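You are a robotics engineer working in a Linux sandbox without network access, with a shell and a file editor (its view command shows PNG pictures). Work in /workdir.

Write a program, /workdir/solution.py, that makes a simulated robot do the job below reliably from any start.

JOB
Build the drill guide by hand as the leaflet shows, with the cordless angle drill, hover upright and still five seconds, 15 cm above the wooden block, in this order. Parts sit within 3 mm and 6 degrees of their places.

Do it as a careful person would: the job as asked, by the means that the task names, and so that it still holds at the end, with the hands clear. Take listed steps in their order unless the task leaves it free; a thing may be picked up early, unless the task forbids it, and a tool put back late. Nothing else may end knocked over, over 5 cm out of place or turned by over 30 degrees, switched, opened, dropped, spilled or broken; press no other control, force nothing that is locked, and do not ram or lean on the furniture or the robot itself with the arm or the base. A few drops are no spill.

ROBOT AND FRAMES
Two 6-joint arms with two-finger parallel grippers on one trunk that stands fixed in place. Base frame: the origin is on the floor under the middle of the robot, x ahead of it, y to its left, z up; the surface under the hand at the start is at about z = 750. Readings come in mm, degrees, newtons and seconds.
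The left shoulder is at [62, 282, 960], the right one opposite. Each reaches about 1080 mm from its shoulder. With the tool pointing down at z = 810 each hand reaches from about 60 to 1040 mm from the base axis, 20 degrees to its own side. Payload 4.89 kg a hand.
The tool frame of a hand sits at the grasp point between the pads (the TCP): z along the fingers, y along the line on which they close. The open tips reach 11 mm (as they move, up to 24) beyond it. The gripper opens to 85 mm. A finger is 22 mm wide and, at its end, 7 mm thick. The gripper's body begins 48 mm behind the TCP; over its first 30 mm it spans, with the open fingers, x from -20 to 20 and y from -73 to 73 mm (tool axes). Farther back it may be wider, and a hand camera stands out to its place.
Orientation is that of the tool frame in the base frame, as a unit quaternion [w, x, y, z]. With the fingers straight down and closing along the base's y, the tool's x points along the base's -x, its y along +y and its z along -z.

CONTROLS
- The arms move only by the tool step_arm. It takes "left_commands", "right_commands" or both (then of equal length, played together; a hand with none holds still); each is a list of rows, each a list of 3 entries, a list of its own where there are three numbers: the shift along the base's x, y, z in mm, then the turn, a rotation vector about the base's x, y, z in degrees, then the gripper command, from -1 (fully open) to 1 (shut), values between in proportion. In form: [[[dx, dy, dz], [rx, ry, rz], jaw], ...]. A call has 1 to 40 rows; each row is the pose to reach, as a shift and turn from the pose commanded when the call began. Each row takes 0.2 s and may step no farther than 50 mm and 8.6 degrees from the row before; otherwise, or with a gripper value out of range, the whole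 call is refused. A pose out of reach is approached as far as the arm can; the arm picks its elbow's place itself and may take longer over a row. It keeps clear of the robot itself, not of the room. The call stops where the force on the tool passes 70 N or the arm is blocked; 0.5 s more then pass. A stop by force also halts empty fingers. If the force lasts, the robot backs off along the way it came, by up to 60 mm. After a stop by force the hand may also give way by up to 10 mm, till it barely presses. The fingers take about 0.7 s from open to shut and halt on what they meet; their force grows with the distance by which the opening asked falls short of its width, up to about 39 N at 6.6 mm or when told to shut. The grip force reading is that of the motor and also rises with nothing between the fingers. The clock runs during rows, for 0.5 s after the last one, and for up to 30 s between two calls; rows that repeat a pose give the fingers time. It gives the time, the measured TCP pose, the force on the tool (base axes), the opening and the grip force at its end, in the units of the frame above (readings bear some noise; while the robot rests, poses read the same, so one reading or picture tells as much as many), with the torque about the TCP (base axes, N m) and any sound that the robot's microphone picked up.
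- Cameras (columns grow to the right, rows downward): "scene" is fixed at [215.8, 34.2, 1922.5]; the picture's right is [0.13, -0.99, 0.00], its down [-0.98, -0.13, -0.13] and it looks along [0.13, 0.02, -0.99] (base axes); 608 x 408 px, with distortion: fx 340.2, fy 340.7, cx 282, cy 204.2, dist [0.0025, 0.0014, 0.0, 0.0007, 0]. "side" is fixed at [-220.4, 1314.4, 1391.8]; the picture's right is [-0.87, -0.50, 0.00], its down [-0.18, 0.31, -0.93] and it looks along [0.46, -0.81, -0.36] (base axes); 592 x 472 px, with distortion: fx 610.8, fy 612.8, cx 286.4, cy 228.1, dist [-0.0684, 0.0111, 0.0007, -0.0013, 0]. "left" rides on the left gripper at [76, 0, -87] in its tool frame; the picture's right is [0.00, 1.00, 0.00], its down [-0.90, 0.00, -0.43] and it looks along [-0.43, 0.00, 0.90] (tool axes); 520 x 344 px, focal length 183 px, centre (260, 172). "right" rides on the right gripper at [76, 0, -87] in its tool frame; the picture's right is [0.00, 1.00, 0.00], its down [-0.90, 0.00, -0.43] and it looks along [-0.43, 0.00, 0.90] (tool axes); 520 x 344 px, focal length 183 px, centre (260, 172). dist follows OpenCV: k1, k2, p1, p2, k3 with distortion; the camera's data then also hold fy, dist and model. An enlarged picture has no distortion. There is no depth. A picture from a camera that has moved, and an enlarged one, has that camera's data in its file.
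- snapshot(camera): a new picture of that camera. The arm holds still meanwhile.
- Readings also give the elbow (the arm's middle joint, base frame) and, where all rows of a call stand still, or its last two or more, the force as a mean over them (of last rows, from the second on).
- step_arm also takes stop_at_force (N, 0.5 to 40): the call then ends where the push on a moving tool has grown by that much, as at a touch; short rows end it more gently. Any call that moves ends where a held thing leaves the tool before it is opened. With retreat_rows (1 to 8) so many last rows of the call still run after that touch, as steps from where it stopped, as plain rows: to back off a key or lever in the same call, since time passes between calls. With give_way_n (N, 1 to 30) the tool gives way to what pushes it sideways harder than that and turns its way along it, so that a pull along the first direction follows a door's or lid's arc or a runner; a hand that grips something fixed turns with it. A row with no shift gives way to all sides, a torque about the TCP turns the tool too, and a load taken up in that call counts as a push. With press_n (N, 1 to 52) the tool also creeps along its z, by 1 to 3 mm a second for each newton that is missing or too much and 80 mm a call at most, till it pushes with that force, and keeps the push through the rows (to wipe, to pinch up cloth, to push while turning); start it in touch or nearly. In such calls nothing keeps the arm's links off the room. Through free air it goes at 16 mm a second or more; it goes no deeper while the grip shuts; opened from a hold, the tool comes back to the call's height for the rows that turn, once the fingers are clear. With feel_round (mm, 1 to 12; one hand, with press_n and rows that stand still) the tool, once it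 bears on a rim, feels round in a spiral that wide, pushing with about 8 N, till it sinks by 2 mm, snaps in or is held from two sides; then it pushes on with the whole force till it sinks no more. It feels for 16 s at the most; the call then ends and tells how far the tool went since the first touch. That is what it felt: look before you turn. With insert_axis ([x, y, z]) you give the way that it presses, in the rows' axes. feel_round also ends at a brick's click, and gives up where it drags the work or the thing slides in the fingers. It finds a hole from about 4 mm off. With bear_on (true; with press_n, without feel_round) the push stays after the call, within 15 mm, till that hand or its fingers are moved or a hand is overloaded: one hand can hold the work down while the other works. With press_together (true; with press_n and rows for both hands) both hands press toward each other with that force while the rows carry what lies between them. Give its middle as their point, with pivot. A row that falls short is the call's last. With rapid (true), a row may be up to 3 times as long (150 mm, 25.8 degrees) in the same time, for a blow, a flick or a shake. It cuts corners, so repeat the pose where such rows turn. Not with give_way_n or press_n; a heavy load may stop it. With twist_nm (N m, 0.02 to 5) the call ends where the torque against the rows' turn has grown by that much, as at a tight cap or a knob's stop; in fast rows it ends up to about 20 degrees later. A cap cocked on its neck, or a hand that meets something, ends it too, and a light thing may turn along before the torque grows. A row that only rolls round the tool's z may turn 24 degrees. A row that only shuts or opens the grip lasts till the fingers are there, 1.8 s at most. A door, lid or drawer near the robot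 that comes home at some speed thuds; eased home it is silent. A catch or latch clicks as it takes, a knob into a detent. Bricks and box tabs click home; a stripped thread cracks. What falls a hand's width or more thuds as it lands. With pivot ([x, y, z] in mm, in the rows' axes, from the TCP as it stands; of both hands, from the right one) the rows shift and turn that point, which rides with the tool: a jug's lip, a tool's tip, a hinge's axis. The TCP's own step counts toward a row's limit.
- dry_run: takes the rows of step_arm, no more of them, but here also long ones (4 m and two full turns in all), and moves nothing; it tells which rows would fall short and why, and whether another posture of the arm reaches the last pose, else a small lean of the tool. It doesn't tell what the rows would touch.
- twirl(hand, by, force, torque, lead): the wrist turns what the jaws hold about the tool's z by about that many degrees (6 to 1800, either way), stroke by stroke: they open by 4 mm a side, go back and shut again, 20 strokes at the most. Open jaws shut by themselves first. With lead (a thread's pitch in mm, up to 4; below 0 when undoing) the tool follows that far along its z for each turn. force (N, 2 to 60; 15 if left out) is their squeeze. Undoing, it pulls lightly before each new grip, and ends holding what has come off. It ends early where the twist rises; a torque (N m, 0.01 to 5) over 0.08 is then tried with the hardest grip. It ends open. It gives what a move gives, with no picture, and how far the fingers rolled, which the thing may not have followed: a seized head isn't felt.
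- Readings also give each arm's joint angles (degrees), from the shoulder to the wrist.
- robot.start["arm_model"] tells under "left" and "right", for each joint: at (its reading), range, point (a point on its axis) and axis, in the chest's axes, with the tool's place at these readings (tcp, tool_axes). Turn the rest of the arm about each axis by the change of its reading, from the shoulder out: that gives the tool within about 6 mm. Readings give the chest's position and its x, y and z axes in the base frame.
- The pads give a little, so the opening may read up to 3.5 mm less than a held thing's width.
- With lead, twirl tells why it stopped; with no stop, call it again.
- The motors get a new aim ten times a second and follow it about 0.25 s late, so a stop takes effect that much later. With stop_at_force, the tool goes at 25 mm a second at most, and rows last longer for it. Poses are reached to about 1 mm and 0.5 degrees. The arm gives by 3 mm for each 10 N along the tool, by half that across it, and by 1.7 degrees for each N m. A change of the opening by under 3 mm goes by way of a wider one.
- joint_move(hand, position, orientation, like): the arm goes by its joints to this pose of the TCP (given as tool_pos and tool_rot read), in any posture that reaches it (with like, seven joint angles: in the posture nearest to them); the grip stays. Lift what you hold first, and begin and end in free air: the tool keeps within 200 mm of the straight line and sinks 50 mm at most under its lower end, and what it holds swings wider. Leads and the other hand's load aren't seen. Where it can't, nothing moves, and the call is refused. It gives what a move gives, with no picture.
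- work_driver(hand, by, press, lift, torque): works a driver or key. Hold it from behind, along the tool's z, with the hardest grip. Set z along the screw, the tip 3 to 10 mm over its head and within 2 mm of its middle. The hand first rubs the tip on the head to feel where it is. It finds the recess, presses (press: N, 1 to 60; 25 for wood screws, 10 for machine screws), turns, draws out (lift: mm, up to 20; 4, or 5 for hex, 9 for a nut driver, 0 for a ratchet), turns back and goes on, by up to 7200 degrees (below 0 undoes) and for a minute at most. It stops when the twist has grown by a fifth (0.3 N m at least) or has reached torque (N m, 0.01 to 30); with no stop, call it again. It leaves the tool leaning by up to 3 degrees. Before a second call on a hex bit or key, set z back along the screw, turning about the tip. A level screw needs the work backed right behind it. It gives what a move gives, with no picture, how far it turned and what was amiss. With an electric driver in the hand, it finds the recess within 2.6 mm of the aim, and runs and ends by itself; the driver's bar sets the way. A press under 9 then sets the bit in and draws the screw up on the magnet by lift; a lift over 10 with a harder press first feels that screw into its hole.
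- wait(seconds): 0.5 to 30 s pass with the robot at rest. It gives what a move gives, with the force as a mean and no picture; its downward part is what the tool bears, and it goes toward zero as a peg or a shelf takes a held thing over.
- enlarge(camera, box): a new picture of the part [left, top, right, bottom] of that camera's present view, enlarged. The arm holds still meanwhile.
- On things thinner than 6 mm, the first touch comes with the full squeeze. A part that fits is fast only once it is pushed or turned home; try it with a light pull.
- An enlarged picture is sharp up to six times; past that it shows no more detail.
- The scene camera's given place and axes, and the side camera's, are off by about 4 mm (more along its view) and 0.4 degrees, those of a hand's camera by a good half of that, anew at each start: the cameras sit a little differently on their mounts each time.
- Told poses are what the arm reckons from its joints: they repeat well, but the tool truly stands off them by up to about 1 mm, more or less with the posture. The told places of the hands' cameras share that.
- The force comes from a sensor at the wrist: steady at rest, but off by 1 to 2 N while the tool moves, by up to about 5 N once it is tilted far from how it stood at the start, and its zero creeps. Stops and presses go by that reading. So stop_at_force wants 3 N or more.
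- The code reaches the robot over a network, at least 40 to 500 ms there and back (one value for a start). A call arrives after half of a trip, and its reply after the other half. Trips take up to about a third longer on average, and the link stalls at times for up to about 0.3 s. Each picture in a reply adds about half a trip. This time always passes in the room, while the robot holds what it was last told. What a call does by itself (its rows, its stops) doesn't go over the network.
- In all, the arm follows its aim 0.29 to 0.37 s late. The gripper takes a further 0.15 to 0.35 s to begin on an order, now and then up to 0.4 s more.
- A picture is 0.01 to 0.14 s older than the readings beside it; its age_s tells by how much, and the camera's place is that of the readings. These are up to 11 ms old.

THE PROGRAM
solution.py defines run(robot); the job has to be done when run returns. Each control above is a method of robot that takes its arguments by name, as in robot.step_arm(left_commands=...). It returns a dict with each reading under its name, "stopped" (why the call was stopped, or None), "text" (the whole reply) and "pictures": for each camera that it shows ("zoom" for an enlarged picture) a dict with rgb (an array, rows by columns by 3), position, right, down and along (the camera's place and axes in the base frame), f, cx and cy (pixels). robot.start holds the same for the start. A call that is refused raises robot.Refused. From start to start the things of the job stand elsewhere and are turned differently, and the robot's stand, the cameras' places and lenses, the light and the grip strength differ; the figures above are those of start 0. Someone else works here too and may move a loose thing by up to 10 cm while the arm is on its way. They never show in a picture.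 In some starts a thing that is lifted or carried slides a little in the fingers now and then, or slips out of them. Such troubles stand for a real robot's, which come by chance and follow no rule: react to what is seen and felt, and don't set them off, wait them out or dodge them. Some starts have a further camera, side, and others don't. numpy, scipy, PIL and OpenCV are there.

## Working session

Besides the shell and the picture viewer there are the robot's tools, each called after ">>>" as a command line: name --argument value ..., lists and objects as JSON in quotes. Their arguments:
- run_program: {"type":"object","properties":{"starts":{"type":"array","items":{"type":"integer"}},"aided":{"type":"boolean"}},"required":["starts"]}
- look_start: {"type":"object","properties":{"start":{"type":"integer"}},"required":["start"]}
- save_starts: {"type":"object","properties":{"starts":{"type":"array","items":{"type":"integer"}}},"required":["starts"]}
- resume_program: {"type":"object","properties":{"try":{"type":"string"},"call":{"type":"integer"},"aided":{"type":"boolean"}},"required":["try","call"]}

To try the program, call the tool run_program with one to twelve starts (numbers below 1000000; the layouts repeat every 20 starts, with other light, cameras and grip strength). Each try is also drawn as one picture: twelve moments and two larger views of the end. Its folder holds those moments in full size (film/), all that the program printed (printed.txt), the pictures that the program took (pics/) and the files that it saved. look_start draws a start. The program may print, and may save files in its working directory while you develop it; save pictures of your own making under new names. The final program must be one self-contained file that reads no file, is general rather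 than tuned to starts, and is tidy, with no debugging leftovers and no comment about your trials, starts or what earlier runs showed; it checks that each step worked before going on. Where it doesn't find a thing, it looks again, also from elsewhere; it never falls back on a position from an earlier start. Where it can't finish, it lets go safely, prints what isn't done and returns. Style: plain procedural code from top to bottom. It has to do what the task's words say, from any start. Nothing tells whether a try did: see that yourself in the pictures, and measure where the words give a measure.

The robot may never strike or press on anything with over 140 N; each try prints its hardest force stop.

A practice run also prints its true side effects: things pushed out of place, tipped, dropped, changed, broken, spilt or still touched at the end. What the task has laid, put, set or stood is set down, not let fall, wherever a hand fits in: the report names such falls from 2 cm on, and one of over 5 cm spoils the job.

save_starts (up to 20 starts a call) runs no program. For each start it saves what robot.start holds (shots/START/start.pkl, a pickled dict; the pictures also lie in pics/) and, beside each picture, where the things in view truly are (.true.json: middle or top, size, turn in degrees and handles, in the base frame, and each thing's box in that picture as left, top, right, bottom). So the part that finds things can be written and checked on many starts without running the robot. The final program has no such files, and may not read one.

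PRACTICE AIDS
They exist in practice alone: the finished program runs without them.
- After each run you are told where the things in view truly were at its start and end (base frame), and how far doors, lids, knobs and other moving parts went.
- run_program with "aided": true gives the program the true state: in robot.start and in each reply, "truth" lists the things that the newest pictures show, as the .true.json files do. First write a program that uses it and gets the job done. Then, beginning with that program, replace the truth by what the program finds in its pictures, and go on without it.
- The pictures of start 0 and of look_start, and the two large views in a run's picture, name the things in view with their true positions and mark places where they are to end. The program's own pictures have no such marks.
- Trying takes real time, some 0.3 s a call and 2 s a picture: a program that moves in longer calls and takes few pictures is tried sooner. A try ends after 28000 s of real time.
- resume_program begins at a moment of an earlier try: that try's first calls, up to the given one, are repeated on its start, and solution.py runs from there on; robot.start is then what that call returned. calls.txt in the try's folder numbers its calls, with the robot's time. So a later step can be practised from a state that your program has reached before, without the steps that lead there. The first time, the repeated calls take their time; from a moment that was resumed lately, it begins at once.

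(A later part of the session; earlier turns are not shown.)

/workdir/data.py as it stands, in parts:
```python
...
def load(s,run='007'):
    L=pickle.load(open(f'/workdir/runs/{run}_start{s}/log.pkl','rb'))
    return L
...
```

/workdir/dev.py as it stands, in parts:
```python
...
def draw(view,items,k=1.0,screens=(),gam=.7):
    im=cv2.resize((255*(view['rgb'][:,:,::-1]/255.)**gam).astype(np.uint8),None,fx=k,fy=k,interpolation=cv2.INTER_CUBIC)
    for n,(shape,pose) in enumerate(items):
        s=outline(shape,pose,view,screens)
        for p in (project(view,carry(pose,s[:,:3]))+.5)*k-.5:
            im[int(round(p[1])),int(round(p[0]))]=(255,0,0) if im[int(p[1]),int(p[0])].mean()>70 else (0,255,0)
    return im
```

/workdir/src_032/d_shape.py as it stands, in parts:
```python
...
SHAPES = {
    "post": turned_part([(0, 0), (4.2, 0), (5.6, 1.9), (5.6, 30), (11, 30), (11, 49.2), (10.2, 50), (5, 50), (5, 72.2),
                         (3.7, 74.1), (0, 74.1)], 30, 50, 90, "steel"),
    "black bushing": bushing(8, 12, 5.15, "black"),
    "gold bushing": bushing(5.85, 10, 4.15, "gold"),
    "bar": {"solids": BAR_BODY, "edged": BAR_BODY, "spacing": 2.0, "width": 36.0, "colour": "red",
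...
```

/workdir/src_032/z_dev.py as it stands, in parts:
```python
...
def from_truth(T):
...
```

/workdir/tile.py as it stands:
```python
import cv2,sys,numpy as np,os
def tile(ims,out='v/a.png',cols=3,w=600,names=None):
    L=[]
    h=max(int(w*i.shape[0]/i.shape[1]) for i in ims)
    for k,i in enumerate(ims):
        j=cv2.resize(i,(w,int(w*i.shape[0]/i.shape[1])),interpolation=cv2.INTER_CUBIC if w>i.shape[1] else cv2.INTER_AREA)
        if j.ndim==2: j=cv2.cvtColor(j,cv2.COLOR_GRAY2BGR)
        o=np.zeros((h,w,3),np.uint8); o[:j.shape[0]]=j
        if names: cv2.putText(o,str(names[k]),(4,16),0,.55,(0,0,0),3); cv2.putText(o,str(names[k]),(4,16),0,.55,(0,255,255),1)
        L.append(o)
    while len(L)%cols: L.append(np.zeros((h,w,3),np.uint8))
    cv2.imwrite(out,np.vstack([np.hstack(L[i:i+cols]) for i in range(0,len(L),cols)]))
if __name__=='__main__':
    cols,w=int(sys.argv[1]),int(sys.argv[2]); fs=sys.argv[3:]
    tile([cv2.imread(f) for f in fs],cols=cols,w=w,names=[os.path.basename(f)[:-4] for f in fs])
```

```bash
cd /workdir && cat show.py && cat dev.py && cat src/e_fit.py && cat src/z_dev.py
```

```text
# show.py RUN_startN idx... : logged views with the model of the state after them
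from dev import *
import sys
def show(args,cols=4,w=480):
    ims=[];names=[]
    for a in args:
        if 'start' in a: L=pickle.load(open(f'runs/{a}/log.pkl','rb'))['log']; continue
        i=int(a); v=L[i]; n=L[min(i+1,len(L)-1)]
        items=[]
        for t in n['things']:
            if n['held'] is not None and t['kind']==n['held']['kind'] and np.allclose(t['pose'],n['held']['pose']) and v['held'] is not None: items.append((SHAPES[t['kind']],v['tool']@t['grip']))
            else: items.append((SHAPES[t['kind']],t['pose']))
        items=[(s,p) for s,p in items if (p[:3,3]-v['pose'][:3,3])@v['pose'][:3,2]>0 or s is SHAPES['drill']]
        ims.append(draw(v,items,w/520)); names.append(f"{i} {v['tag']}")
    tile(ims,cols=cols,w=w,names=names)
if __name__=='__main__': show(sys.argv[1:])
import glob,pickle,time,json
for f in sorted(glob.glob('/workdir/src/*.py')): exec(compile(open(f).read(),f,'exec'))
from tile import tile
np.set_printoptions(suppress=True,precision=2,linewidth=200)
def draw(view,items,k=1.0,screens=(),gam=.7):
    im=cv2.resize((255*(view['rgb'][:,:,::-1]/255.)**gam).astype(np.uint8),None,fx=k,fy=k,interpolation=cv2.INTER_CUBIC)
    for n,(shape,pose) in enumerate(items):
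        s=outline(shape,pose,view,screens)
        for p in (project(view,carry(pose,s[:,:3]))+.5)*k-.5:
            im[int(round(p[1])),int(round(p[0]))]=(255,0,0) if im[int(p[1]),int(p[0])].mean()>70 else (0,255,0)
    return im
# ---------------------------------------------------------------- fitting shapes to pictures

def sample(image, pixels):
    flat = pixels.reshape(-1, 2).astype(np.float32)
    padded = np.resize(flat, (-(-len(flat) // 1000), 1000, 2))
    values = cv2.remap(image, padded, None, cv2.INTER_LINEAR)
    return values.reshape(-1, *image.shape[2:])[:len(flat)].reshape(*pixels.shape[:-1], *image.shape[2:])


def channels(view):
    return np.moveaxis(cv2.GaussianBlur(view["rgb"].astype(np.float32), (0, 0), 0.7), -1, 0)


def tones(view):
    """Brightness, redness and yellowness on log scales, so that exposure and colour cast only shift them."""
    if "tones" not in view:
        red, green, blue = np.log(channels(view) + 25)
        view["tones"] = np.dstack([(red + green + blue) / 3, red - green, green - blue])
    return view["tones"]


def edge_field(view):
    """The colour gradient's power and doubled direction in units of the grain, and the light for undoing gamma."""
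    if "edges" not in view:
        red, green, blue = channels(view)
        grey = (red + green + blue) / 3
        image = np.dstack([grey, cv2.GaussianBlur(2.5 * np.dstack([red - green, green - blue]), (0, 0), 0.9)])
        dx, dy = cv2.Scharr(image, -1, 1, 0) / 32, cv2.Scharr(image, -1, 0, 1) / 32
        field = np.dstack([(dx * dx + dy * dy).sum(-1), (dx * dx - dy * dy).sum(-1), (2 * dx * dy).sum(-1)])
        grain = np.float32(3 * np.percentile(field[..., 0], 35) + 0.5)
        view["edges"] = np.dstack([field / grain, (grey + 20) ** 2])
    return view["edges"]


def edge_normals(view, pose, samples):
    """Where outline samples fall in a view, the normals there, and how little each is foreshortened."""
    pixels = project(view, carry(pose, samples[:, :3]))
    along = project(view, carry(pose, samples[:, :3] + 0.1 * samples[:, 3:])) - pixels
    length = np.linalg.norm(along, axis=1)
    return pixels, unit(along)[:, ::-1] * (1, -1), length / length.max()


def doubled(normals):
    return np.c_[normals[:, 0] ** 2 - normals[:, 1] ** 2, 2 * normals[:, 0] * normals[:, 1]]


def nearest_edges(view, pixels, normals, reach):
    """For each point, the offset along its normal to the likeliest edge, and that edge's clarity from 0 to 1."""
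    offsets = np.arange(-np.ceil(reach) - 1, np.ceil(reach) + 1.1, 0.5)
    lines = pixels[:, None] + offsets[:, None] * normals[:, None]
    sideways = (normals[:, ::-1] * (1, -1))[:, None]
    field = sum(sample(edge_field(view), lines + step * sideways) for step in (-1.5, 0, 1.5)) / 3
    power = np.maximum((field[..., 1:3] * doubled(normals)[:, None]).sum(-1), 0)
    clarity = (power / (field[..., 0] + 1e-6)) ** 3 * power / (power + 1)
    power *= field[..., 3]
    before, at, after = power[:, :-2], power[:, 1:-1], power[:, 2:]
    merit = ((at > before) & (at >= after)) * clarity[:, 1:-1] * at ** 0.1 * np.exp(-(offsets[1:-1] / reach) ** 2)
    rows, best = np.arange(len(pixels)), merit.argmax(1)
    before, at, after = before[rows, best], at[rows, best], after[rows, best]
    fine = np.clip(0.25 * (after - before) / np.maximum(2 * at - before - after, 1e-9), -0.5, 0.5)
    return offsets[best + 1] + fine, clarity[rows, best + 1] * (merit[rows, best] > 0)


def nudged(pose, frame, change):
    """The pose after a shift and a turn that are given in another frame."""
    return frame @ pose_of(change[:3], turn(change[3:6])) @ np.linalg.inv(frame) @ pose


def fit(shape, guess, views, give, reach, frame=None, screens=(), slack=0.4):
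    """Pull a shape's outline onto the edges in the views. Returns the pose and the share of outline seen.

    give: how far the guess may be off in each shift and turn of frame. reach: how far to look for edges.
    slack: how far each view may be off by itself.
    """
    frame = guess if frame is None else frame
    spread = np.r_[give, np.full(2 * len(views), slack)]
    state, score = np.zeros(len(spread)), 0.0
    for narrowing in (1, 0.8, 0.6, 0.4, 0.25, 0.15, 0.1, 0, 0):
        pose = nudged(guess, frame, state)
        nearby = np.array([nudged(guess, frame, state[:6] + step) for step in 0.01 * np.eye(6)])
        stiffness, pull, seen, whole = np.diag(spread ** -2.0), -state / spread ** 2, 0.0, 1e-6
        for i, view in enumerate(views):
            samples = outline(shape, pose, view, screens)
            if len(samples) < 8:
                continue
            pixels, normals, weight = edge_normals(view, pose, samples)
            scale = view["f"] / max(carry(np.linalg.inv(view["pose"]) @ pose, samples[:, :3].mean(0))[2], 1)
            window, own = max(narrowing * reach * scale, 1.5, 0.35 * scale), slice(6 + 2 * i, 8 + 2 * i)
            offset, clarity = nearest_edges(view, pixels + scale * state[own], normals, window)
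            slope = np.zeros((len(samples), len(state)))
            slope[:, :6] = ((project(view, carry(nearby, samples[:, :3])) - pixels) * normals).sum(-1).T / 0.01 / scale
            slope[:, own] = normals
            trust = weight * clarity / (1 + (offset / (0.7 * window)) ** 2) ** 2
            sure = 300 / weight.sum() / max(1, (2 * window / scale))
            stiffness += sure * slope.T @ (trust[:, None] * slope)
            pull += sure * slope.T @ (trust * offset / scale)
            seen, whole = seen + (weight * clarity * (np.abs(offset) < 0.8 * window)).sum(), whole + weight.sum()
        state += np.linalg.solve(stiffness, pull)
        score = seen / whole
    return nudged(guess, frame, state), score




import pickle, copy, time, resource  #DEV
np.set_printoptions(suppress=True, precision=2, linewidth=200)
PEAK = [0]
def say(job, *a):
    rss = resource.getrusage(0).ru_maxrss // 1000
    if rss > PEAK[0] + 50: PEAK[0] = rss; a = (*a, "RSS", rss)
    job.setdefault("lines", job["now"].setdefault("lines", [])).append("%5.0f #%d " % (job["now"].get("time", 0), len(job["log"]) - 1) + " ".join(str(x) for x in a))
def brief(p):
    if p is None: return "None"
    return "(%.1f %.1f %.1f y%.1f l%.1f)" % (*p[:3, 3], yaw_of(p) if lean_of(p) < 60 else np.degrees(np.arctan2(p[1, 2], p[0, 2])), lean_of(p))
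def delta(tool, pose, grip):
    g = np.linalg.inv(tool) @ pose
    return np.r_[g[:3, 3] - grip[:3, 3], turn_vector(g[:3, :3] @ grip[:3, :3].T)].round(1)
def plain(t):
    return t and dict(t)
def log_view(job, view):
    job["log"].append(dict(view, tag=job.get("tag"), things=[plain(t) for t in job["things"]], held=plain(job["held"]), truth=job.get("truth"), sheet=job["sheet"], opening=opening(job, view["hand"])))
def show_truth(job, names):
    if not job["robot"].start.get("truth"): return
    T = {}
    for cam in ("scene", "left", "right"):
        for t in job["robot"].snapshot(camera=cam).get("truth") or []:
            T[(t["name"], tuple(t["centre"]))] = t
    for t in T.values():
        if any(n in t["name"] for n in names) and "leaflet" not in t["name"]: say(job, "      true", t["name"], t["centre"], t.get("yaw"), t.get("tilt"), t.get("foot_top_z"), t.get("now", ""))
def save_log(job):
    open("log.txt", "w").write("\n".join(job["now"].get("lines", [])) + "\n")
    pickle.dump({k: job.get(k) for k in ("log", "lens", "arm", "levels", "plywood", "fence", "fix")}, open("log.pkl", "wb"))
def from_truth(T):
    out = []
    for t in T:
        n, c = t["name"], np.array(t["centre"], float)
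        kind = {"guide post": "post", "black drill bushing": "black bushing", "gold drill bushing": "gold bushing", "guide bar": "bar", "wooden block": "block", "guide parts board": "board", "cordless angle drill": "drill"}.get(n)
        if kind is None: continue
        if kind == "block": p = flat_pose(c[0], c[1], 851, t["yaw"] - 90) @ pose_of((18.3, 11, 0))
        elif kind == "board": p = flat_pose(c[0], c[1], 762, t["yaw"])
        elif kind == "drill": p = flat_pose(c[0], c[1], 762, t["yaw"]) @ pose_of((2.5, 0, 0))
        elif kind == "bar": p = flat_pose(*c, t["yaw"])
        else: p = pose_of(c) @ pose_of((0, 0, -SHAPES[kind]["length"] / 2))
        out.append({"kind": kind, "pose": p, "misses": [], "t": t})
    return out
```

```bash
cd /workdir && cat src/i_measure.py && cat src/c_io.py
```

```text
# ---------------------------------------------------------------- measuring from close by

def hole_pixels(view, block):
    """The middles of the block's two holes in a view, or None where they aren't both clear."""
    single, pixels = dict(BLOCK_HOLES, holes=[(0, 0, 0, 6)]), []
    for *centre, _ in BLOCK_HOLES["holes"]:
        guess = slide_to_edges(single, block @ pose_of(centre), [view], 12)[0]
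        pose, score = fit(single, guess, [view], (3, 3, 0.01, 0.01, 0.01, 0.01), 1.5, slack=0.001)
        if score < 0.6:
            return None
        pixels.append(project(view, pose[:3, 3]))
    return np.array(pixels)


def calibrate(job, hand):
    """Find how the hand's camera truly sits, by viewing the block's holes from many sides."""
    block, holes = the(job, "block"), np.array(BLOCK_HOLES["holes"])[:, :3]
    area = carry(block["pose"], corners([box((-100, 100), (-22, 22), (0, 1))]))
    poses, _, cost = view_poses(job, hand, area, others(job, block), (210, 280, 380))
    roll = solve_arm(job["arm"][hand], poses)[0][:, 5]
    cost[np.abs(roll) > 125] = np.inf
    chosen, turns = [int(np.argmin(cost + np.abs(roll) / 100))], Rotation.from_matrix(poses[:, :3, :3])
    while len(chosen) < 7:
        novelty = np.min([np.degrees((turns * turns[i].inv()).magnitude()) / 2
                          + angle_to(poses[:, :3, 2], poses[i, :3, 2]) for i in chosen], axis=0)
        chosen.append(int(np.argmin(cost - novelty / 25)))
    sightings = []
    for i in sorted(chosen, key=lambda i: roll[i]):
        if travel(job, hand, poses[i]):
            view = look(job, hand, area)
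            sightings.append((view, hole_pixels(view, block["pose"])))
    sightings = [(view, pixels) for view, pixels in sightings if pixels is not None]
    require(len(sightings) >= 5, "the block's holes aren't where they were seen")

    def misses(x):
        fix, points = pose_of(x[:3], turn(x[3:6])), carry(flat_pose(*x[6:]), holes)
        each = [(project(dict(view, pose=view["told"] @ fix), points) - pixels) / view["f"] * 250
                for view, pixels in sightings]
        return np.r_[np.ravel(each), 0.1 * x[:3] / 3, 0.1 * x[3:6] / 0.3]

    result = least_squares(misses, np.r_[np.zeros(6), block["pose"][:3, 3], yaw_of(block["pose"])])
    say(job, "cal", hand, len(sightings), result.x, np.abs(result.fun).max().round(2), result.fun.std().round(2))  #DEV
    require(np.abs(result.fun).max() < 0.9, "the views of the block's holes disagree")
    job["fix"][hand] = pose_of(result.x[:3], turn(result.x[3:6]))
    job["levels"][hand] = result.x[8] - BLOCK_HEIGHT
    set_level(job, job["levels"][hand])
    block["pose"] = flat_pose(*result.x[6:])


def set_level(job, level):
    """Take the work top to be at this height, with all that stands on it."""
    for thing in job["things"]:
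        thing["pose"] = shifted(thing["pose"], (level - job["sheet"]) * UP)
    job["sheet"] = level


def use_hand(job, hand):
    require(park(job, other_hand(hand)), "the other hand can't get out of the way")
    job["hand"] = hand
    set_level(job, job["levels"].get(hand, job["sheet"]))


def close_views(job, hand, points, area, screens, count, distances, slant):
    """Pictures of an area from different sides, about slant degrees off the vertical, with these points in sight."""
    poses, directions, cost = view_poses(job, hand, points, screens, distances)
    cost += (np.abs(angle_to(directions, UP) - slant) / 15) ** 2
    views = []
    for _ in range(count):
        i = go_to_best(job, hand, poses, cost + joint_travel(job, hand, poses) / 90)
        require(i is not None, "there is no clear way to look from close by")
        views.append(look(job, hand, area))
        cost += 4 * np.clip(1 - angle_to(directions, directions[i]) / 45, 0, 1)
    return views


def measure_loose(job, hand, thing):
    """Pin down a loose thing's pose from two close views, and that of the board or the drill right beside it."""
    kind, shape, screens = thing["kind"], SHAPES[thing["kind"]], others(job, thing)
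    area = points = corners(solids_of(thing), 6)
    points[:, 2] = np.maximum(points[:, 2], thing["pose"][2, 3] + 1)
    if kind == "bar":
        guesses, distances = [thing["pose"] @ pose_of((slide, 0, 0)) for slide in (-PITCH, 0, PITCH)], (220, 280, 380)
    elif kind == "drill":
        guesses, distances = [thing["pose"] @ flat_pose(0, 0, 0, yaw) for yaw in range(-12, 13, 2)], (380, 450, 520)
    else:
        place = resting_places(job, carry(thing["pose"], [(shape["seat"] + shape["head"]) / 2 * UP]))[0]
        guesses, distances = stances(shape, place), (170, 230, 320, 430)
        area, points = around(place), skin(solids_of(thing), 20)
    job["tag"] = "loose " + kind  #DEV
    views = close_views(job, hand, points, area, screens, 2, distances, 30)
    pose, score = best_fit(kind, guesses, views, screens, 8, 0.4)
    say(job, "loose", kind, brief(pose), round(score, 2), "was", brief(thing["pose"]))  #DEV
    require(score > least_score(kind), "the %s isn't where it was seen" % kind)
    thing.update({"pose": pose, "measured by": hand})
    for neighbour in (the(job, "board"), the(job, "drill")):
        if neighbour is not thing and distance_to(solids_of(neighbour), corners(solids_of(thing))).min() < 35:
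            pose, score = refine(neighbour["kind"], neighbour["pose"], views, others(job, neighbour), 1.5)
            if score > 0.4:
                neighbour["pose"] = pose


def still_there(job, hand, thing):
    """Whether a thing just ahead of the fingers is where it is taken to be."""
    shape, area, screens = SHAPES[thing["kind"]], corners(solids_of(thing), 6), others(job, thing)
    job["tag"] = "pre " + thing["kind"]  #DEV
    if thing["kind"] == "drill":
        views = [look(job, side, corners(solids_of(thing), 70)) for side in HANDS]
        near, far = (slide_to_edges(shape, thing["pose"], views, reach, screens, 3)[1] for reach in (6, 102))
        say(job, "pre drill", round(near, 2), round(far, 2))  #DEV
        return near > 0.85 * far
    score = fit(shape, thing["pose"], [look(job, hand, area)], (0.5, 0.5, 0.5, 0.3, 0.3, 0.3), 2, None, screens, 0.2)[1]
    say(job, "pre", round(score, 2))  #DEV
    return score > 0.7 * least_score(thing["kind"])


def fitted_parts(job, kind=None):
    return [thing for thing in job["things"] if "slot" in thing and kind in (None, thing["kind"])]


def move_block(job, pose):
    """The block lies level at this pose, with what has been built on it."""
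    block, pose = the(job, "block"), flat_pose(*pose[:3, 3], yaw_of(pose))
    for thing in fitted_parts(job):
        thing["pose"] = pose @ np.linalg.inv(block["pose"]) @ thing["pose"]
    block["pose"] = pose


def seat_pose(job, kind, slot):
    """Where a part belongs. The slot counts hole pitches from the middle of the guide."""
    block = the(job, "block")["pose"]
    if kind == "post":
        return block @ pose_of((slot * PITCH, 0, -SHAPES["post"]["seat"]))
    if kind == "bar":
        a, b = (post["pose"][:2, 3] for post in sorted(fitted_parts(job, "post"), key=lambda post: post["slot"]))
        return flat_pose(*(a + b) / 2, block[2, 3] + 27, np.degrees(np.arctan2(*(b - a)[::-1])))
    bar = fitted_parts(job, "bar")[0]["pose"]
    along = np.sign(bar[:3, 0] @ block[:3, 0]) * slot * PITCH
    return flat_pose(*carry(bar, (along, 0, 7))[:2], block[2, 3] + 34 - SHAPES[kind]["seat"], yaw_of(block))


def fit_on_block(job, thing, view):
    """Fit the block's open holes, or a part that sits on it, holding it level at its height."""
    shape, held = BLOCK_HOLES if thing["kind"] == "block" else SHAPES[thing["kind"]], job["held"]
    screens = others(job, thing) + placed(SHAPES[held["kind"]]["solids"], view["tool"] @ held["grip"])
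    guess = slide_to_edges(shape, thing["pose"], [view], 9, screens)[0]
    pose, score = fit(shape, guess, [view], (2, 2, 0.15, 0.15, 0.15, 1), 2, screens=screens, slack=0.1)
    say(job, "seat", thing["kind"], (pose - thing["pose"])[:3, 3], round(score, 2))  #DEV
    require(score > 0.7 * least_score(thing["kind"]), "the %s isn't where it was" % thing["kind"])
    return pose


def measure_seat(job, hand, kind):
    """Look again at what the part in the hand goes into or onto."""
    block = the(job, "block")
    bearers = [block] if kind == "post" else fitted_parts(job, "post" if kind == "bar" else "bar")
    heights, slant = {"post": ((1, 2), 15), "bar": ((22, 47), 25)}.get(kind, ((35, 36), 15))
    points = carry(block["pose"], skin([box((-102, 102), (-22, 22), heights)], 25))
    job["tag"] = "seat " + kind  #DEV
    view = close_views(job, hand, points, points, others(job, *fitted_parts(job)), 1, (200, 250, 330, 420), slant)[0]
    poses = [fit_on_block(job, thing, view) for thing in bearers]
    move_block(job, poses[0] @ np.linalg.inv(bearers[0]["pose"]) @ block["pose"])
    for thing, pose in zip(bearers, poses):
        thing["pose"] = flat_pose(*pose[:3, 3], yaw_of(pose))


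def measure_held_part(job, hand):
    """A part is taken to sit as it did, unless its outline fits clearly better after a slide or a swing."""
    thing, shape = job["held"], SHAPES[job["held"]["kind"]]
    view = look(job, hand, corners(placed(shape["solids"], tool_pose(job, hand) @ thing["grip"]), 8))
    tool = view["tool"]
    pads = tool @ pose_of((fingertip(thing["width"]) - 8) * UP)
    kept, kept_score = fit(shape, tool @ thing["grip"], [view], (0.5, 0.7, 0.4, 0.7, 1.5, 0.7), 2, pads, slack=0.01)
    swung = ranked(slide_to_edges(shape, nudged(kept, pads, (0, 0, 0, 0, swing, 0)), [view], 10, plane=tool[:3, ::2].T)
                   for swing in range(-24, 25, 4))
    free, free_score = ranked(fit(shape, guess, [view], (4, 0.7, 4, 0.7, 8, 0.7), 3, pads, slack=0.01)
                              for guess in (kept, swung[0][0]))[0]
    say(job, "held", delta(tool, free if free_score > kept_score + 0.1 else kept, thing["grip"]), "%.2f %.2f" % (kept_score, free_score))  #DEV
    thing["grip"] = np.linalg.inv(tool) @ (free if free_score > kept_score + 0.1 else kept)


def fit_held_drill(drill, tool, views, changes, reach, give):
    """The best pose and score of the held drill, from starts that have sunk, swung and twisted since it was gripped."""
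    shape, pads = SHAPES["drill"], tool @ pose_of((fingertip(drill["width"]) - HANDLE_DEPTH) * UP)
    handle, slack = tool @ drill["first grip"] @ HANDLE, 0.01 if len(views) == 1 else 0.5
    starts = [nudged(handle @ flat_pose(0, 0, -sink, twist) @ np.linalg.inv(HANDLE), pads, (0, 0, 0, 0, swing, 0))
              for sink, swing, twist in itertools.product(*changes)]
    slid = ranked(slide_to_edges(shape, start, views, reach, (), reach / 6, tool[:3, ::2].T) for start in starts)
    fits = ranked(fit(shape, guess, views, give, reach / 4, pads, slack=slack)
                  for guess in [tool @ drill["grip"]] + [pose for pose, _ in slid[:6]])
    return fit(shape, fits[0][0], views, give, 3, pads, slack=slack)


def has_slipped(drill):
    distance, angle = gap_between(np.linalg.inv(drill["grip"]), np.linalg.inv(drill["first grip"]))
    return distance > 16 or angle > 7


def views_of_held(job, hand):
    """Pictures of the held thing that the other hand takes from two sides."""
    thing, tool, watcher = job["held"], tool_pose(job, hand), other_hand(hand)
    aloft = dict(thing, pose=tool @ thing["grip"])
    scene = dict(job, held=None, things=[aloft if other is thing else other for other in job["things"]])
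    balls, radii = limb_balls(solve_arm(job["arm"][hand], tool[None])[1], tool[:3, 2])
    screens = [rod(radius, -radius, radius, pose_of(middle)) for middle, radius in zip(balls[8:, 0], radii[8:, 0])]
    screens = screens[1::2] + placed(sum(hand_solids(thing["width"]), []), tool)
    points = corners(solids_of(aloft))
    job["tag"] = "watch"  #DEV
    try:
        views = close_views(scene, watcher, points, corners(solids_of(aloft), 50), screens, 2, (400, 480, 560, 650), 45)
    finally:
        park(scene, watcher)
    return [dict(view, screens=view["screens"] + screens) for view in views]


def measure_held_drill(job, hand):
    """The hand's own camera shows a small slide. After a long one it sees too little, and the other hand looks."""
    drill = job["held"]
    view = look(job, hand, corners(placed([BATTERY], tool_pose(job, hand) @ drill["first grip"]), 60))
    tool = view["tool"]
    pose, score = fit_held_drill(drill, tool, [view], ((0, 12, 24), range(-12, 13, 6), (0,)), 12, (4, 1, 4, 3, 8, 1))
    say(job, "held", delta(tool, pose, drill["grip"]), round(score, 2))  #DEV
    if score < 0.4 or has_slipped(drill) or has_slipped(dict(drill, grip=np.linalg.inv(tool) @ pose)):
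        changes = (10, 45), range(-30, 31, 5), range(-20, 21, 10)
        pose, score = fit_held_drill(drill, tool, views_of_held(job, hand), changes, 24, (6, 4, 6, 5, 5, 5))
        say(job, "watched", delta(tool, pose, drill["grip"]), round(score, 2))  #DEV
        require(score > 0.25, "the drill doesn't show clearly in the hand")
    drill["grip"] = np.linalg.inv(tool) @ pose


def measure_held(job, hand):
    """See how the thing sits between the pads now."""
    check_hold(job)
    job["tag"] = "held " + job["held"]["kind"]; first = len(job["log"])  #DEV
    if holds(job, "drill"):
        measure_held_drill(job, hand)
    else:
        measure_held_part(job, hand)
    job["log"][first]["result"] = job["held"]["grip"]  #DEV


def sits_in_place(job, thing, views):
    shape, screens = SHAPES[thing["kind"]], others(job, thing)
    pose, score = fit(shape, thing["pose"], views, (1.5, 1.5, 1, 1, 1, 0.5), 2.5, screens=screens)
    distance, angle = gap_between(pose, thing["pose"])
    say(job, "sits", thing["kind"], pose[:3, 3] - thing["pose"][:3, 3], round(angle, 1), round(score, 2))  #DEV
    return score > 0.6 * least_score(thing["kind"]) and distance < 3 and angle < 6


def inspect_guide(job):
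    """Look the guide over from two sides. A part that doesn't show in its place is to be looked for elsewhere."""
    points = np.concatenate([skin(solids_of(thing), 20) for thing in fitted_parts(job)])
    points = points[points[:, 2] > the(job, "block")["pose"][2, 3] + 1]
    job["tag"] = "inspect"  #DEV
    views = close_views(job, job["hand"], points, points.mean(0) + 1.2 * (points - points.mean(0)),
                        others(job, *fitted_parts(job)), 2, (220, 280, 360), 40)
    in_sight = [thing for thing in fitted_parts(job) if thing["kind"] != "post" or not fitted_parts(job, "bar")]
    amiss = []
    for thing in in_sight:
        doubted = not sits_in_place(job, thing, views)
        amiss += [thing["kind"]] * (doubted and not thing.get("doubted"))
        thing["doubted"] = doubted
    require(not amiss, "not seen in its place: " + ", ".join(amiss))


# ---------------------------------------------------------------- moving and taking pictures

CAMERA_MOUNT = pose_of((75.7, 0, -87), turn((0, -25.5, 0)) @ turn((0, 0, 90)))


def note(job, reply):
    job["now"].update({key: value for key, value in reply.items() if key != "pictures"})
    for k in reply:  #DEV
        if "sound" in k or "heard" in k or "micro" in k: say(job, "   SOUND", k, reply[k])  #DEV
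    return reply


def tool_pose(job, hand):
    """The tool's pose as read, less the steady offset by which it differs from its camera's told place."""
    w, x, y, z = job["now"][hand + "_tool_rot"]
    place = job["now"][hand + "_tool_pos"] + np.mean(job["offsets"][hand], axis=0)
    return pose_of(place, Rotation.from_quat([x, y, z, w]).as_matrix())


def opening(job, hand):
    return job["now"][hand + "_grip_width"]


def check_hold(job):
    held = job["held"]
    if held is not None:
        require(abs(opening(job, job["hand"]) - held["width"]) < 5, "the %s slipped out" % held["kind"])


def between(a, b, share):
    return pose_of(a[:3, 3] + share * (b[:3, 3] - a[:3, 3]),
                   turn(share * turn_vector(b[:3, :3] @ a[:3, :3].T)) @ a[:3, :3])


def play_poses(job, hand, poses, widths=None, **options):
    """Lead the tool through poses that are a row apart. Returns why it was stopped, or None.

    Rows count from the commanded pose, which isn't told. job["aim"] follows it, pulled gently toward the readings.
    A call turns the tool by less than half a turn, so that its rotation vectors don't wrap round.
    """
    waiting = list(zip(poses, [job["asked"][hand]] * len(poses) if widths is None else widths))
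    while waiting:
        aim, rows = job["aim"][hand], []
        while waiting and len(rows) < 40 and gap_between(waiting[0][0], aim)[1] < 170:
            pose, width = waiting.pop(0)
            rows.append([(pose[:3, 3] - aim[:3, 3]).tolist(), turn_vector(pose[:3, :3] @ aim[:3, :3].T).tolist(),
                         float(1 - 2 * width / FULL_OPENING)])
        reply = note(job, job["robot"].step_arm(**{hand + "_commands": rows}, **options))
        reached = tool_pose(job, hand)
        if reply["stopped"] or gap_between(reached, pose)[0] > 10:
            job["aim"][hand] = reached
            say(job, "   stop:", reply["stopped"], np.round(gap_between(reached, pose), 1), job["now"][hand + "_force"])  #DEV
            return reply["stopped"] or "fell short"
        job["aim"][hand] = between(pose, reached, 0.3)
    return None


def eased(distance, angle, step):
    """Shares of a move, row by row, with a soft start and end and at most step mm a row."""
    count = int(np.ceil(1.5 * max(distance / step, angle / 7.5))) + 1
    share = np.arange(1, count + 1) / count
    return share ** 2 * (3 - 2 * share)


def straight(start, goal, step=40.0):
    return np.array([between(start, goal, share) for share in eased(*gap_between(start, goal), step)])


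def move_straight(job, hand, goal, step=40.0, **options):
    return play_poses(job, hand, straight(job["aim"][hand], goal, step), **options)


def set_fingers(job, hand, *widths):
    """Take the fingers through these openings, and return the opening that they end at."""
    widths = np.clip(widths + widths[-1:] * 3, 0, FULL_OPENING)
    job["asked"][hand] = widths[-1]
    play_poses(job, hand, [job["aim"][hand]] * len(widths), widths)
    return opening(job, hand)


def camera_pose(picture):
    axes = np.array([picture["right"], picture["down"], picture["along"]]).T
    return pose_of(picture["position"], Rotation.from_matrix(axes).as_matrix())


def project(view, points):
    local = (np.asarray(points) - view["pose"][:3, 3]) @ view["pose"][:3, :3]
    return view["centre"] + view["f"] * local[..., :2] / np.maximum(local[..., 2:], 1.0)


def ray_to_height(view, pixels, height):
    flat = (np.asarray(pixels, float) - view["centre"]) / view["f"]
    rays = np.concatenate([flat, np.ones_like(flat[..., :1])], -1) @ view["pose"][:3, :3].T
    return view["pose"][:3, 3] + rays * (height - view["pose"][2, 3]) / rays[..., 2:]


def look(job, hand, points):
    """A picture from a hand's camera, enlarged so that these points just fit in."""
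    lens = dict(job["lens"][hand], pose=tool_pose(job, hand) @ CAMERA_MOUNT @ job["fix"][hand])
    size, pixels = size_of(lens), project(lens, points)
    low, high = np.clip(pixels.min(0), 0, size), np.clip(pixels.max(0), 0, size)
    half = size / 2 * np.clip(((high - low) / size).max(), 1 / 6, 0.9)
    middle = np.clip((low + high) / 2, half, size - half)
    reply = job["robot"].enlarge(camera=hand, box=np.r_[middle - half, middle + half].tolist())
    job["truth"] = reply.get("truth")  #DEV
    return make_view(job, hand, reply["pictures"]["zoom"])


def own_screens(job, hand, tool):
    """The parts of a hand that stand in its camera's view."""
    fingers, links, _ = hand_solids(opening(job, hand))
    return placed(fingers + links, tool)


def make_view(job, hand, picture):
    told = camera_pose(picture)
    tool = told @ np.linalg.inv(CAMERA_MOUNT)
    job["offsets"][hand].append(tool[:3, 3] - job["now"][hand + "_tool_pos"])
    view = {"rgb": picture["rgb"], "f": picture["f"], "centre": np.array([picture["cx"], picture["cy"]]) - 0.5,
            "hand": hand, "told": told, "pose": told @ job["fix"][hand], "tool": tool,
            "screens": own_screens(job, hand, tool)}
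    log_view(job, view)  #DEV
    return view


def size_of(view):
    return np.array(view["rgb"].shape[1::-1], float)


def new_job(robot):
    job = {"robot": robot, "now": {}, "things": [], "held": None, "hand": HANDS[0], "sheet": 762.0, "levels": {},
           "plywood": pose_of((580, 0, 762)), "fence": [], "surveys": 0, "failed": [], "at work": None,
           "hovered": False, "drill's place": None,
           "asked": dict.fromkeys(HANDS, FULL_OPENING), "fix": dict.fromkeys(HANDS, np.eye(4)),
           "offsets": {hand: [] for hand in HANDS}, "arm": {hand: read_arm(robot.start, hand) for hand in HANDS}}
    job["log"] = []  #DEV
    note(job, robot.start)
    job["lens"] = {hand: make_view(job, hand, robot.start["pictures"][hand]) for hand in HANDS}
    job["aim"] = {hand: tool_pose(job, hand) for hand in HANDS}
    return job
```

```bash
cd /workdir && cat src/j_job.py
```

```text
# ---------------------------------------------------------------- the steps of the job

def back_off(job, hand):
    move_straight(job, hand, job["aim"][hand] @ pose_of(-STAND_OFF * UP), 14)


def take(job, plan):
    """Grip a measured thing and lift it clear."""
    thing, hand = plan["thing"], plan["hand"]
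    require("tool" in plan, "no hand can get at the " + thing["kind"])
    tool, wide = thing["pose"] @ plan["tool"], plan["width"] + 2 * plan["gap"]
    say(job, "take", thing["kind"], hand, "z", tool[:3, 2], "in part", plan["tool"][:3, 2], "w", plan["width"], "gap", plan["gap"], "cost", round(plan["cost"], 2), "to", plan["goal"].get("slot", brief(plan["goal"]["pose"])))  #DEV
    set_fingers(job, hand, wide)
    require(travel(job, hand, tool @ pose_of(-STAND_OFF * UP)), "there is no clear way to the " + thing["kind"])
    require(still_there(job, hand, thing), "the %s has been moved" % thing["kind"])
    if move_straight(job, hand, tool, 8, stop_at_force=6):
        back_off(job, hand)
        raise RuntimeError("the fingers met something on the way to the " + thing["kind"])
    width = set_fingers(job, hand, *np.arange(wide - 4, plan["width"] - 9, -4), 0)
    say(job, "   width", width, job["now"][hand + "_gripper_force"], job["now"][hand + "_force"])  #DEV
    if abs(width + 1.5 - plan["width"]) > (7 if thing["kind"] == "drill" else 4):
        set_fingers(job, hand, max(wide, width + 2 * RELEASE_GAP))
        back_off(job, hand)
        raise RuntimeError("the fingers missed the " + thing["kind"])
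    grip = np.linalg.inv(tool_pose(job, hand)) @ thing["pose"]
    thing.update({"grip": grip, "first grip": grip, "width": width, "measured by": None})
    job["held"] = thing
    if holds(job, "drill") and job["drill's place"] is None:
        job["drill's place"] = thing["pose"]
    measure_held(job, hand)
    move_straight(job, hand, shifted(job["aim"][hand], 45 * UP), 10)
    measure_held(job, hand)


def study(job, things, goal_lists):
    """Choose the one of these things that can best be brought to a goal, measure it, and return the plan."""
    for _ in range(4):
        plan = choose_plan(job, things, goal_lists)
        thing, hand = plan["thing"], plan["hand"]
        things, job["at work"] = [thing], (thing["kind"], hand)
        use_hand(job, hand)
        if thing.get("measured by") == hand:
            break
        measure_loose(job, hand, thing)
    return plan


def let_go(job, hand):
    """Open the fingers and back off. A drill that has slipped may hang on them by its trigger, so they sink first."""
    thing, job["held"] = job["held"], None
    thing["pose"], width = tool_pose(job, hand) @ thing["grip"], thing["width"]
    if thing["kind"] == "drill":
        set_fingers(job, hand, width - 2, width + 5)
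        if has_slipped(thing):
            move_straight(job, hand, shifted(job["aim"][hand], -12 * UP), 4, stop_at_force=25)
        set_fingers(job, hand, width + 34)
    else:
        set_fingers(job, hand, width - 2, width + 4, width + 1.5 + 2 * RELEASE_GAP)
    back_off(job, hand)


def tool_for(job, hand, goal, near=None):
    """The tool pose that has the held thing at the goal, or at a turn of it that is as good."""
    thing = job["held"]
    tools = np.array([goal @ spin @ np.linalg.inv(thing["grip"]) for spin in spins_of(thing["kind"])])
    if near is not None:
        return min(tools, key=lambda tool: gap_between(tool, near)[1])
    for leeway in (0, 2, 5, 10):
        cost = cost_of_arriving(job, hand, thing, pose_of(leeway * UP) @ tools, thing["width"])
        if np.isfinite(cost.min()):
            return tools[np.argmin(cost + joint_travel(job, hand, tools) / 200)]
    raise RuntimeError("the %s can't be brought to its place in this grip" % thing["kind"])


def lower_to_touch(job, hand, tool, force, beyond):
    """Go down to this pose and beyond, till the held thing bears on something. Returns how far above it that is."""
    before = job["now"][hand + "_force"][2]
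    stopped = move_straight(job, hand, shifted(tool, -beyond * UP), 4, stop_at_force=force)
    say(job, "   down: miss", tool_pose(job, hand)[:3, 3] - tool[:3, 3], job["now"][hand + "_force"], "before", before)  #DEV
    check_hold(job)
    borne = job["now"][hand + "_force"][2] - before
    require(stopped or borne > 2.5, "nothing was felt under the " + job["held"]["kind"])
    return tool_pose(job, hand)[2, 3] - tool[2, 3]


def touch_down(job, hand, tool, force):
    """Come over this tool pose and lower the held thing till it bears with this force.

    A slide between the fingers can feel like a touch, so an early stop counts only if it comes again at that height.
    """
    move_straight(job, hand, shifted(tool, 12 * UP), 6, stop_at_force=7)
    last_height = np.inf
    for _ in range(5):
        height = lower_to_touch(job, hand, tool, force, 12)
        if height < 4 or height > last_height - 2:
            break
        last_height = height


def set_down(job, hand, goal):
    """Set the held part down at the goal, and let go once it bears there."""
    thing = job["held"]
    for _ in range(3):
        tool = goal @ np.linalg.inv(thing["grip"])
        require(travel(job, hand, shifted(tool, 45 * UP)), "there is no clear way to set the %s down" % thing["kind"])
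        measure_held(job, hand)
        if gap_between(tool @ thing["grip"], goal)[1] < 15:
            break
    touch_down(job, hand, goal @ np.linalg.inv(thing["grip"]), 4)
    let_go(job, hand)
    thing["pose"] = goal


def landing_pose(job, hand, goal):
    """The tool pose that lands the drill's foot on the goal, with the hand no more level than when it gripped.

    A twist between the fingers is undone as far as the arm has room for it.
    """
    drill = job["held"]
    twist = yaw_of(np.linalg.inv(drill["first grip"]) @ drill["grip"])
    for share in (1, 0.7, 0.4, 0):
        tool = goal @ flat_pose(0, 0, 0, -share * twist) @ np.linalg.inv(drill["first grip"])
        sole = carry(tool @ drill["grip"], corners([BATTERY])[::2])
        tool = shifted(tool, goal[:3, 3] - np.r_[sole[:, :2].mean(0), sole[:, 2].min()])
        if np.isfinite(cost_of_arriving(job, hand, drill, tool[None], drill["width"])[0]):
            break
    return tool


def right_drill(job, hand):
    """A drill that has swung in the fingers lands on an edge: press it down and draw it upright. Returns its pose."""
    drill = job["held"]
    for push in (20, 30, 40):
        measure_held(job, hand)
        tool = tool_pose(job, hand)
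        leaning, pads = tool @ drill["grip"], carry(tool, (fingertip(drill["width"]) - HANDLE_DEPTH) * UP)
        upright = flat_pose(*leaning[:2, 3], job["sheet"], yaw_of(leaning))
        say(job, "landed", brief(leaning), job["now"][hand + "_force"])  #DEV
        if lean_of(leaning) < 4 and gap_between(leaning, upright)[0] < 7:
            break
        over_foot = shifted(job["aim"][hand], carry(upright @ np.linalg.inv(leaning), pads) - pads)
        for pose in (job["aim"][hand], over_foot):
            move_straight(job, hand, pose, 3, press_n=push, insert_axis=[0, 0, -1])
        drill["grip"] = np.linalg.inv(tool_pose(job, hand)) @ upright
    return upright


def stand_drill(job, hand, goal):
    """Stand the held drill upright at the goal, let go, and see that it stays there."""
    drill = job["held"]
    require(travel(job, hand, shifted(landing_pose(job, hand, goal), 50 * UP)), "the drill didn't get to its place")
    measure_held(job, hand)
    touch_down(job, hand, landing_pose(job, hand, goal), 12)
    upright = right_drill(job, hand)
    let_go(job, hand)
    drill["pose"] = upright
    require(still_there(job, hand, drill), "the drill isn't seen where it was set down")


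def push_home(job, hand, tool, depth):
    """Lower the held part into its seat, feeling for the hole if it meets the rim. Returns whether it went in."""
    thing = job["held"]
    end = shifted(tool, short_of_seat(thing, thing["grip"]) * UP)
    move_straight(job, hand, shifted(tool, (depth + 6) * UP), 8)
    if lower_to_touch(job, hand, end, 7, 4) > 3:
        play_poses(job, hand, [job["aim"][hand]] * 3, press_n=10, feel_round=4, insert_axis=[0, 0, -1])
        check_hold(job)
        say(job, "   felt round:", tool_pose(job, hand)[:3, 3] - end[:3, 3])  #DEV
    return tool_pose(job, hand)[2, 3] - end[2, 3] < (4 if thing["kind"] == "bar" else 9)


def insert(job, hand, thing, slot):
    kind, tool = thing["kind"], None
    depth = 24.0 if kind == "bar" else SHAPES[kind]["seat"]
    for _ in range(4):
        measure_seat(job, hand, kind)
        seat = seat_pose(job, kind, slot)
        tool = tool_for(job, hand, shifted(seat, short_of_seat(thing, thing["grip"]) * UP), tool)
        require(travel(job, hand, shifted(tool, (depth + 22) * UP)), "the %s didn't get to the guide" % kind)
        measure_held(job, hand)
        tool = tool_for(job, hand, seat, tool)
        if push_home(job, hand, tool, depth):
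            break
        move_straight(job, hand, shifted(job["aim"][hand], (tool[2, 3] + depth + 25 - job["aim"][hand][2, 3]) * UP), 6)
        measure_held(job, hand)
    else:
        raise RuntimeError("the %s doesn't go in" % kind)
    let_go(job, hand)
    thing.update(pose=seat, slot=slot)
    job.update(failed=[], hovered=False)
    job["tag"] = "after " + kind  #DEV
    if not sits_in_place(job, thing, [look(job, hand, corners(solids_of(thing), 8))]):
        inspect_guide(job)


def open_slots(job, kind):
    return [slot for slot in SLOTS[kind] if slot not in [thing["slot"] for thing in fitted_parts(job, kind)]]


def carry_out(job, plan):
    take(job, plan)
    hand, thing, goal = plan["hand"], plan["thing"], plan["goal"]
    if "slot" in goal:
        insert(job, hand, thing, goal["slot"])
    elif thing["kind"] == "drill":
        stand_drill(job, hand, goal["pose"])
    else:
        set_down(job, hand, tool_for(job, hand, goal["pose"]) @ thing["grip"])
        thing["pose"] = goal["pose"]


def set_aside(job, thing):
    goal_lists = [places_aside(job, thing)] if thing["kind"] == "drill" else stopovers(job, thing["kind"])
    carry_out(job, study(job, [thing], goal_lists))


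def shove(job, hand, thing):
    """Push a part that can't be gripped a little way with the fingertips, and see where that leaves it."""
    start, end = choose_shove(job, hand, thing)
    say(job, "shove", thing["kind"], brief(thing["pose"]), (end - start)[:3, 3], start[:3, 2])  #DEV
    set_fingers(job, hand, 0)
    require(travel(job, hand, start @ pose_of(-STAND_OFF * UP)), "there is no clear way to the " + thing["kind"])
    if not move_straight(job, hand, start, 8, stop_at_force=6):
        move_straight(job, hand, end, 4, stop_at_force=5)
        move_straight(job, hand, start, 8, stop_at_force=6)
    back_off(job, hand)
    set_fingers(job, hand, FULL_OPENING)
    survey(job)


def fit_part(job, kind):
    """Fit a loose part; those that lie go first. Where no grip allows that, move it, or what is in the way."""
    loose = [thing for thing in job["things"] if thing["kind"] == kind and "slot" not in thing]
    require(loose, "no loose %s was found" % kind)
    loose = [thing for thing in loose if lean_of(thing["pose"]) > 45] or loose
    seats = [{"pose": seat_pose(job, kind, slot), "cost": 0.0, "slot": slot} for slot in open_slots(job, kind)]
    goal_lists, measured = [seats, *stopovers(job, kind)], any(thing.get("measured by") for thing in loose)
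    obstacle = obstacle_to(job, loose, goal_lists)
    if obstacle is not None:
        set_aside(job, obstacle)
        return
    plan = study(job, loose, goal_lists)
    if "tool" in plan:
        carry_out(job, plan)
    elif measured:
        shove(job, plan["hand"], plan["thing"])


def put_back(job, hand):
    """Set the held thing down where it was taken from; the drill, where it stood at first."""
    thing = job["held"]
    if thing["kind"] == "drill":
        stand_drill(job, hand, job["drill's place"])
        distance, angle = gap_between(thing["pose"], job["drill's place"])
        require(distance < 20 and angle < 7, "the drill stands off its place")
        job["drill's place"] = None
    else:
        set_down(job, hand, thing["pose"])


def hangs_at(job, hand, goal, leeway):
    """Whether the held drill is seen at the goal's height, near its place, and upright."""
    measure_held(job, hand)
    pose = tool_pose(job, hand) @ job["held"]["grip"]
    say(job, "hover", leeway, brief(pose), job["now"][hand + "_force"], opening(job, hand))  #DEV
    misses = np.array([abs(pose[2, 3] - goal[2, 3]), gap_between(pose, goal)[0], lean_of(pose)])
    return (misses < leeway * np.array([2.5, 10, 2.5])).all()


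def hover_drill(job):
    """Hold the drill upright and still over the middle of the block, then put it back."""
    drill, middle = the(job, "drill"), carry(the(job, "block")["pose"], BLOCK_BODY[0][0][:3, 3])
    goals = [{"pose": flat_pose(*middle[:2], job["sheet"] + BLOCK_HEIGHT + HOVER_HEIGHT, yaw_of(drill["pose"]) + yaw),
              "cost": abs(yaw) / 100} for yaw in sorted(range(-90, 91, 15), key=abs)]
    plan = study(job, [drill], [goals])
    take(job, plan)
    hand, goal = plan["hand"], plan["goal"]["pose"]
    for _ in range(7):
        require(not has_slipped(drill), "the drill has slipped, and needs a new grip")
        require(travel(job, hand, goal @ np.linalg.inv(drill["grip"])), "the drill didn't get over the block")
        if hangs_at(job, hand, goal, 1):
            note(job, job["robot"].wait(seconds=HOVER_TIME + 2))
            if hangs_at(job, hand, goal, 1.3):
                job["hovered"] = True
                break
    put_back(job, hand)
    require(job["hovered"], "the drill didn't stay still in the hand")


def return_drill(job):
    """Bring the drill back from where it was set aside."""
    plan = study(job, [the(job, "drill")], [[{"pose": job["drill's place"], "cost": 0.0}]])
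    take(job, plan)
    put_back(job, plan["hand"])


def carry_on(job):
    """Look at how things stand, and do what is left of the job."""
    if len(job["levels"]) < len(HANDS):
        find_large_things(job, overview(job))
    for hand in HANDS:
        if hand not in job["levels"]:
            use_hand(job, hand)
            job["tag"] = "cal"  #DEV
            calibrate(job, hand)
    survey(job)
    show_truth(job, ("post", "guide bar", "bushing", "block", "angle drill"))  #DEV
    for kind in SLOTS:
        for _ in range(5 + 3 * len(SLOTS[kind])):
            if open_slots(job, kind):
                fit_part(job, kind)
        require(not open_slots(job, kind), "the %s can't be got into a grip that fits it" % kind)
    inspect_guide(job)
    if not job["hovered"] or job["drill's place"] is not None:
        hover_drill(job)


def free_hand(job):
    """Rise clear, and put back what is still between the fingers; with no way there, set it down straight below."""
    hand = job["hand"]

    def is_laden():
        return job["held"] is not None and opening(job, hand) >= 3

    if job["aim"][hand][2, 3] < job["sheet"] + 200:
        if is_laden():
            move_straight(job, hand, shifted(job["aim"][hand], 50 * UP), 10, stop_at_force=25)
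        else:
            back_off(job, hand)
    for _ in range(3):
        if is_laden():
            job["held"]["width"] = opening(job, hand)
            succeeds(job, put_back, hand)
    if is_laden():
        height = job["aim"][hand][2, 3] - job["sheet"]
        succeeds(job, touch_down, hand, shifted(job["aim"][hand], -height * UP), 6)
        if holds(job, "drill"):
            succeeds(job, right_drill, hand)
        let_go(job, hand)
    job["held"] = None
    set_fingers(job, hand, FULL_OPENING)


def succeeds(job, step, *arguments):
    """Do a step, and say what went wrong if it fails."""
    try:
        step(job, *arguments)
    except (RuntimeError, job["robot"].Refused) as trouble:
        print("Trouble:", trouble)
        say(job, "TROUBLE", trouble)  #DEV
        return False
    return True


def run(robot):
    job = new_job(robot)
    try:  #DEV
        work(job)  #DEV
    finally:  #DEV
        save_log(job)  #DEV
def work(job):  #DEV
    for _ in range(ATTEMPTS):
        if len(job["failed"]) >= PATIENCE or succeeds(job, carry_on):
            break
        job["failed"].append(job["at work"])
        succeeds(job, free_hand)
    if job["drill's place"] is not None and not succeeds(job, return_drill):
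        succeeds(job, free_hand)
    for hand in HANDS:
        succeeds(job, park, hand)
    left = ["fit the " + kind for kind in SLOTS for _ in open_slots(job, kind)]
    left += ["see the %s in its place" % thing["kind"] for thing in fitted_parts(job) if thing.get("doubted")]
    left += [] if job["hovered"] else ["hover the drill"]
    left += [] if job["drill's place"] is None else ["put the drill back"]
    print("Not done: " + ", ".join(left) if left else "The guide is built, and the drill has hovered over the block.")
```

```bash
cd /workdir && cat > t60.py <<'EOF'
from dev import *
D=pickle.load(open('runs/034_start419/log.pkl','rb')); L=D['log']
print(D['fix'], D['levels'])
ims=[];names=[]
for i in (24,25,30,31,32,33,40,41):
    v=L[i]
    T=[t for t in v['truth'] or [] if 'bushing' in t['name'] or 'post' in t['name']]
    print(i,v['hand'],v['pose'][:3,3],v['f'],[(t['name'][:5],t['centre'],t.get('tilt')) for t in T])
    items=[(SHAPES[t['kind']],t['pose']) for t in from_truth(T)]
    ims.append(draw(v,items,480/520)); names.append(str(i))
tile(ims,cols=4,w=480,names=names)
EOF
python t60.py
```

```text
{'right': array([[ 1.  , -0.01, -0.  ,  1.74],
       [ 0.01,  1.  ,  0.  , -1.92],
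       [ 0.  , -0.  ,  1.  ,  2.78],
       [ 0.  ,  0.  ,  0.  ,  1.  ]]), 'left': array([[ 1.  , -0.  ,  0.  ,  0.14],
       [ 0.  ,  1.  ,  0.  ,  2.2 ],
       [-0.  , -0.  ,  1.  , -1.61],
       [ 0.  ,  0.  ,  0.  ,  1.  ]])} {'right': np.float64(762.2194147652906), 'left': np.float64(761.5753058231834)}
24 right [ 551.77 -298.42 1382.83] 1100.0 [('guide', [511.0, -99.0, 799.0], 0), ('guide', [563.0, -37.0, 799.0], 0), ('gold ', [511.0, -24.0, 779.0], 0), ('black', [609.0, 16.0, 779.0], 0), ('gold ', [575.0, -129.0, 779.0], 0)]
25 left [ 554.48   85.36 1388.29] 1101.0 [('guide', [511.0, -99.0, 799.0], 0), ('guide', [563.0, -37.0, 799.0], 0), ('gold ', [511.0, -24.0, 779.0], 0), ('black', [609.0, 16.0, 779.0], 0), ('gold ', [575.0, -129.0, 779.0], 0)]
30 right [ 551.77 -298.42 1382.83] 1100.0 [('guide', [511.0, -99.0, 799.0], 0), ('guide', [563.0, -37.0, 799.0], 0), ('gold ', [511.0, -24.0, 779.0], 0), ('black', [609.0, 16.0, 779.0], 0), ('gold ', [575.0, -129.0, 779.0], 0)]
31 left [ 554.48   85.36 1388.29] 1100.0 [('guide', [511.0, -99.0, 799.0], 0), ('guide', [563.0, -37.0, 799.0], 0), ('gold ', [511.0, -24.0, 779.0], 0), ('black', [609.0, 16.0, 779.0], 0), ('gold ', [575.0, -129.0, 779.0], 0)]
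32 right [ 551.77 -298.42 1382.83] 1101.0 [('guide', [511.0, -99.0, 799.0], 0), ('guide', [563.0, -37.0, 799.0], 0), ('gold ', [511.0, -24.0, 779.0], 0), ('black', [609.0, 16.0, 779.0], 0), ('gold ', [575.0, -129.0, 779.0], 0)]
33 left [ 554.48   85.36 1388.29] 1101.0 [('guide', [511.0, -99.0, 799.0], 0), ('guide', [563.0, -37.0, 799.0], 0), ('gold ', [511.0, -24.0, 779.0], 0), ('black', [609.0, 16.0, 779.0], 0), ('gold ', [575.0, -129.0, 779.0], 0)]
40 right [ 551.77 -298.42 1382.83] 1100.0 [('guide', [511.0, -99.0, 799.0], 0), ('guide', [563.0, -37.0, 799.0], 0), ('gold ', [511.0, -24.0, 779.0], 0), ('black', [609.0, 16.0, 779.0], 0), ('gold ', [575.0, -129.0, 779.0], 0)]
41 left [ 554.48   85.36 1388.29] 1100.0 [('guide', [511.0, -99.0, 799.0], 0), ('guide', [563.0, -37.0, 799.0], 0), ('gold ', [511.0, -24.0, 779.0], 0), ('black', [609.0, 16.0, 779.0], 0), ('gold ', [575.0, -129.0, 779.0], 0)]
```

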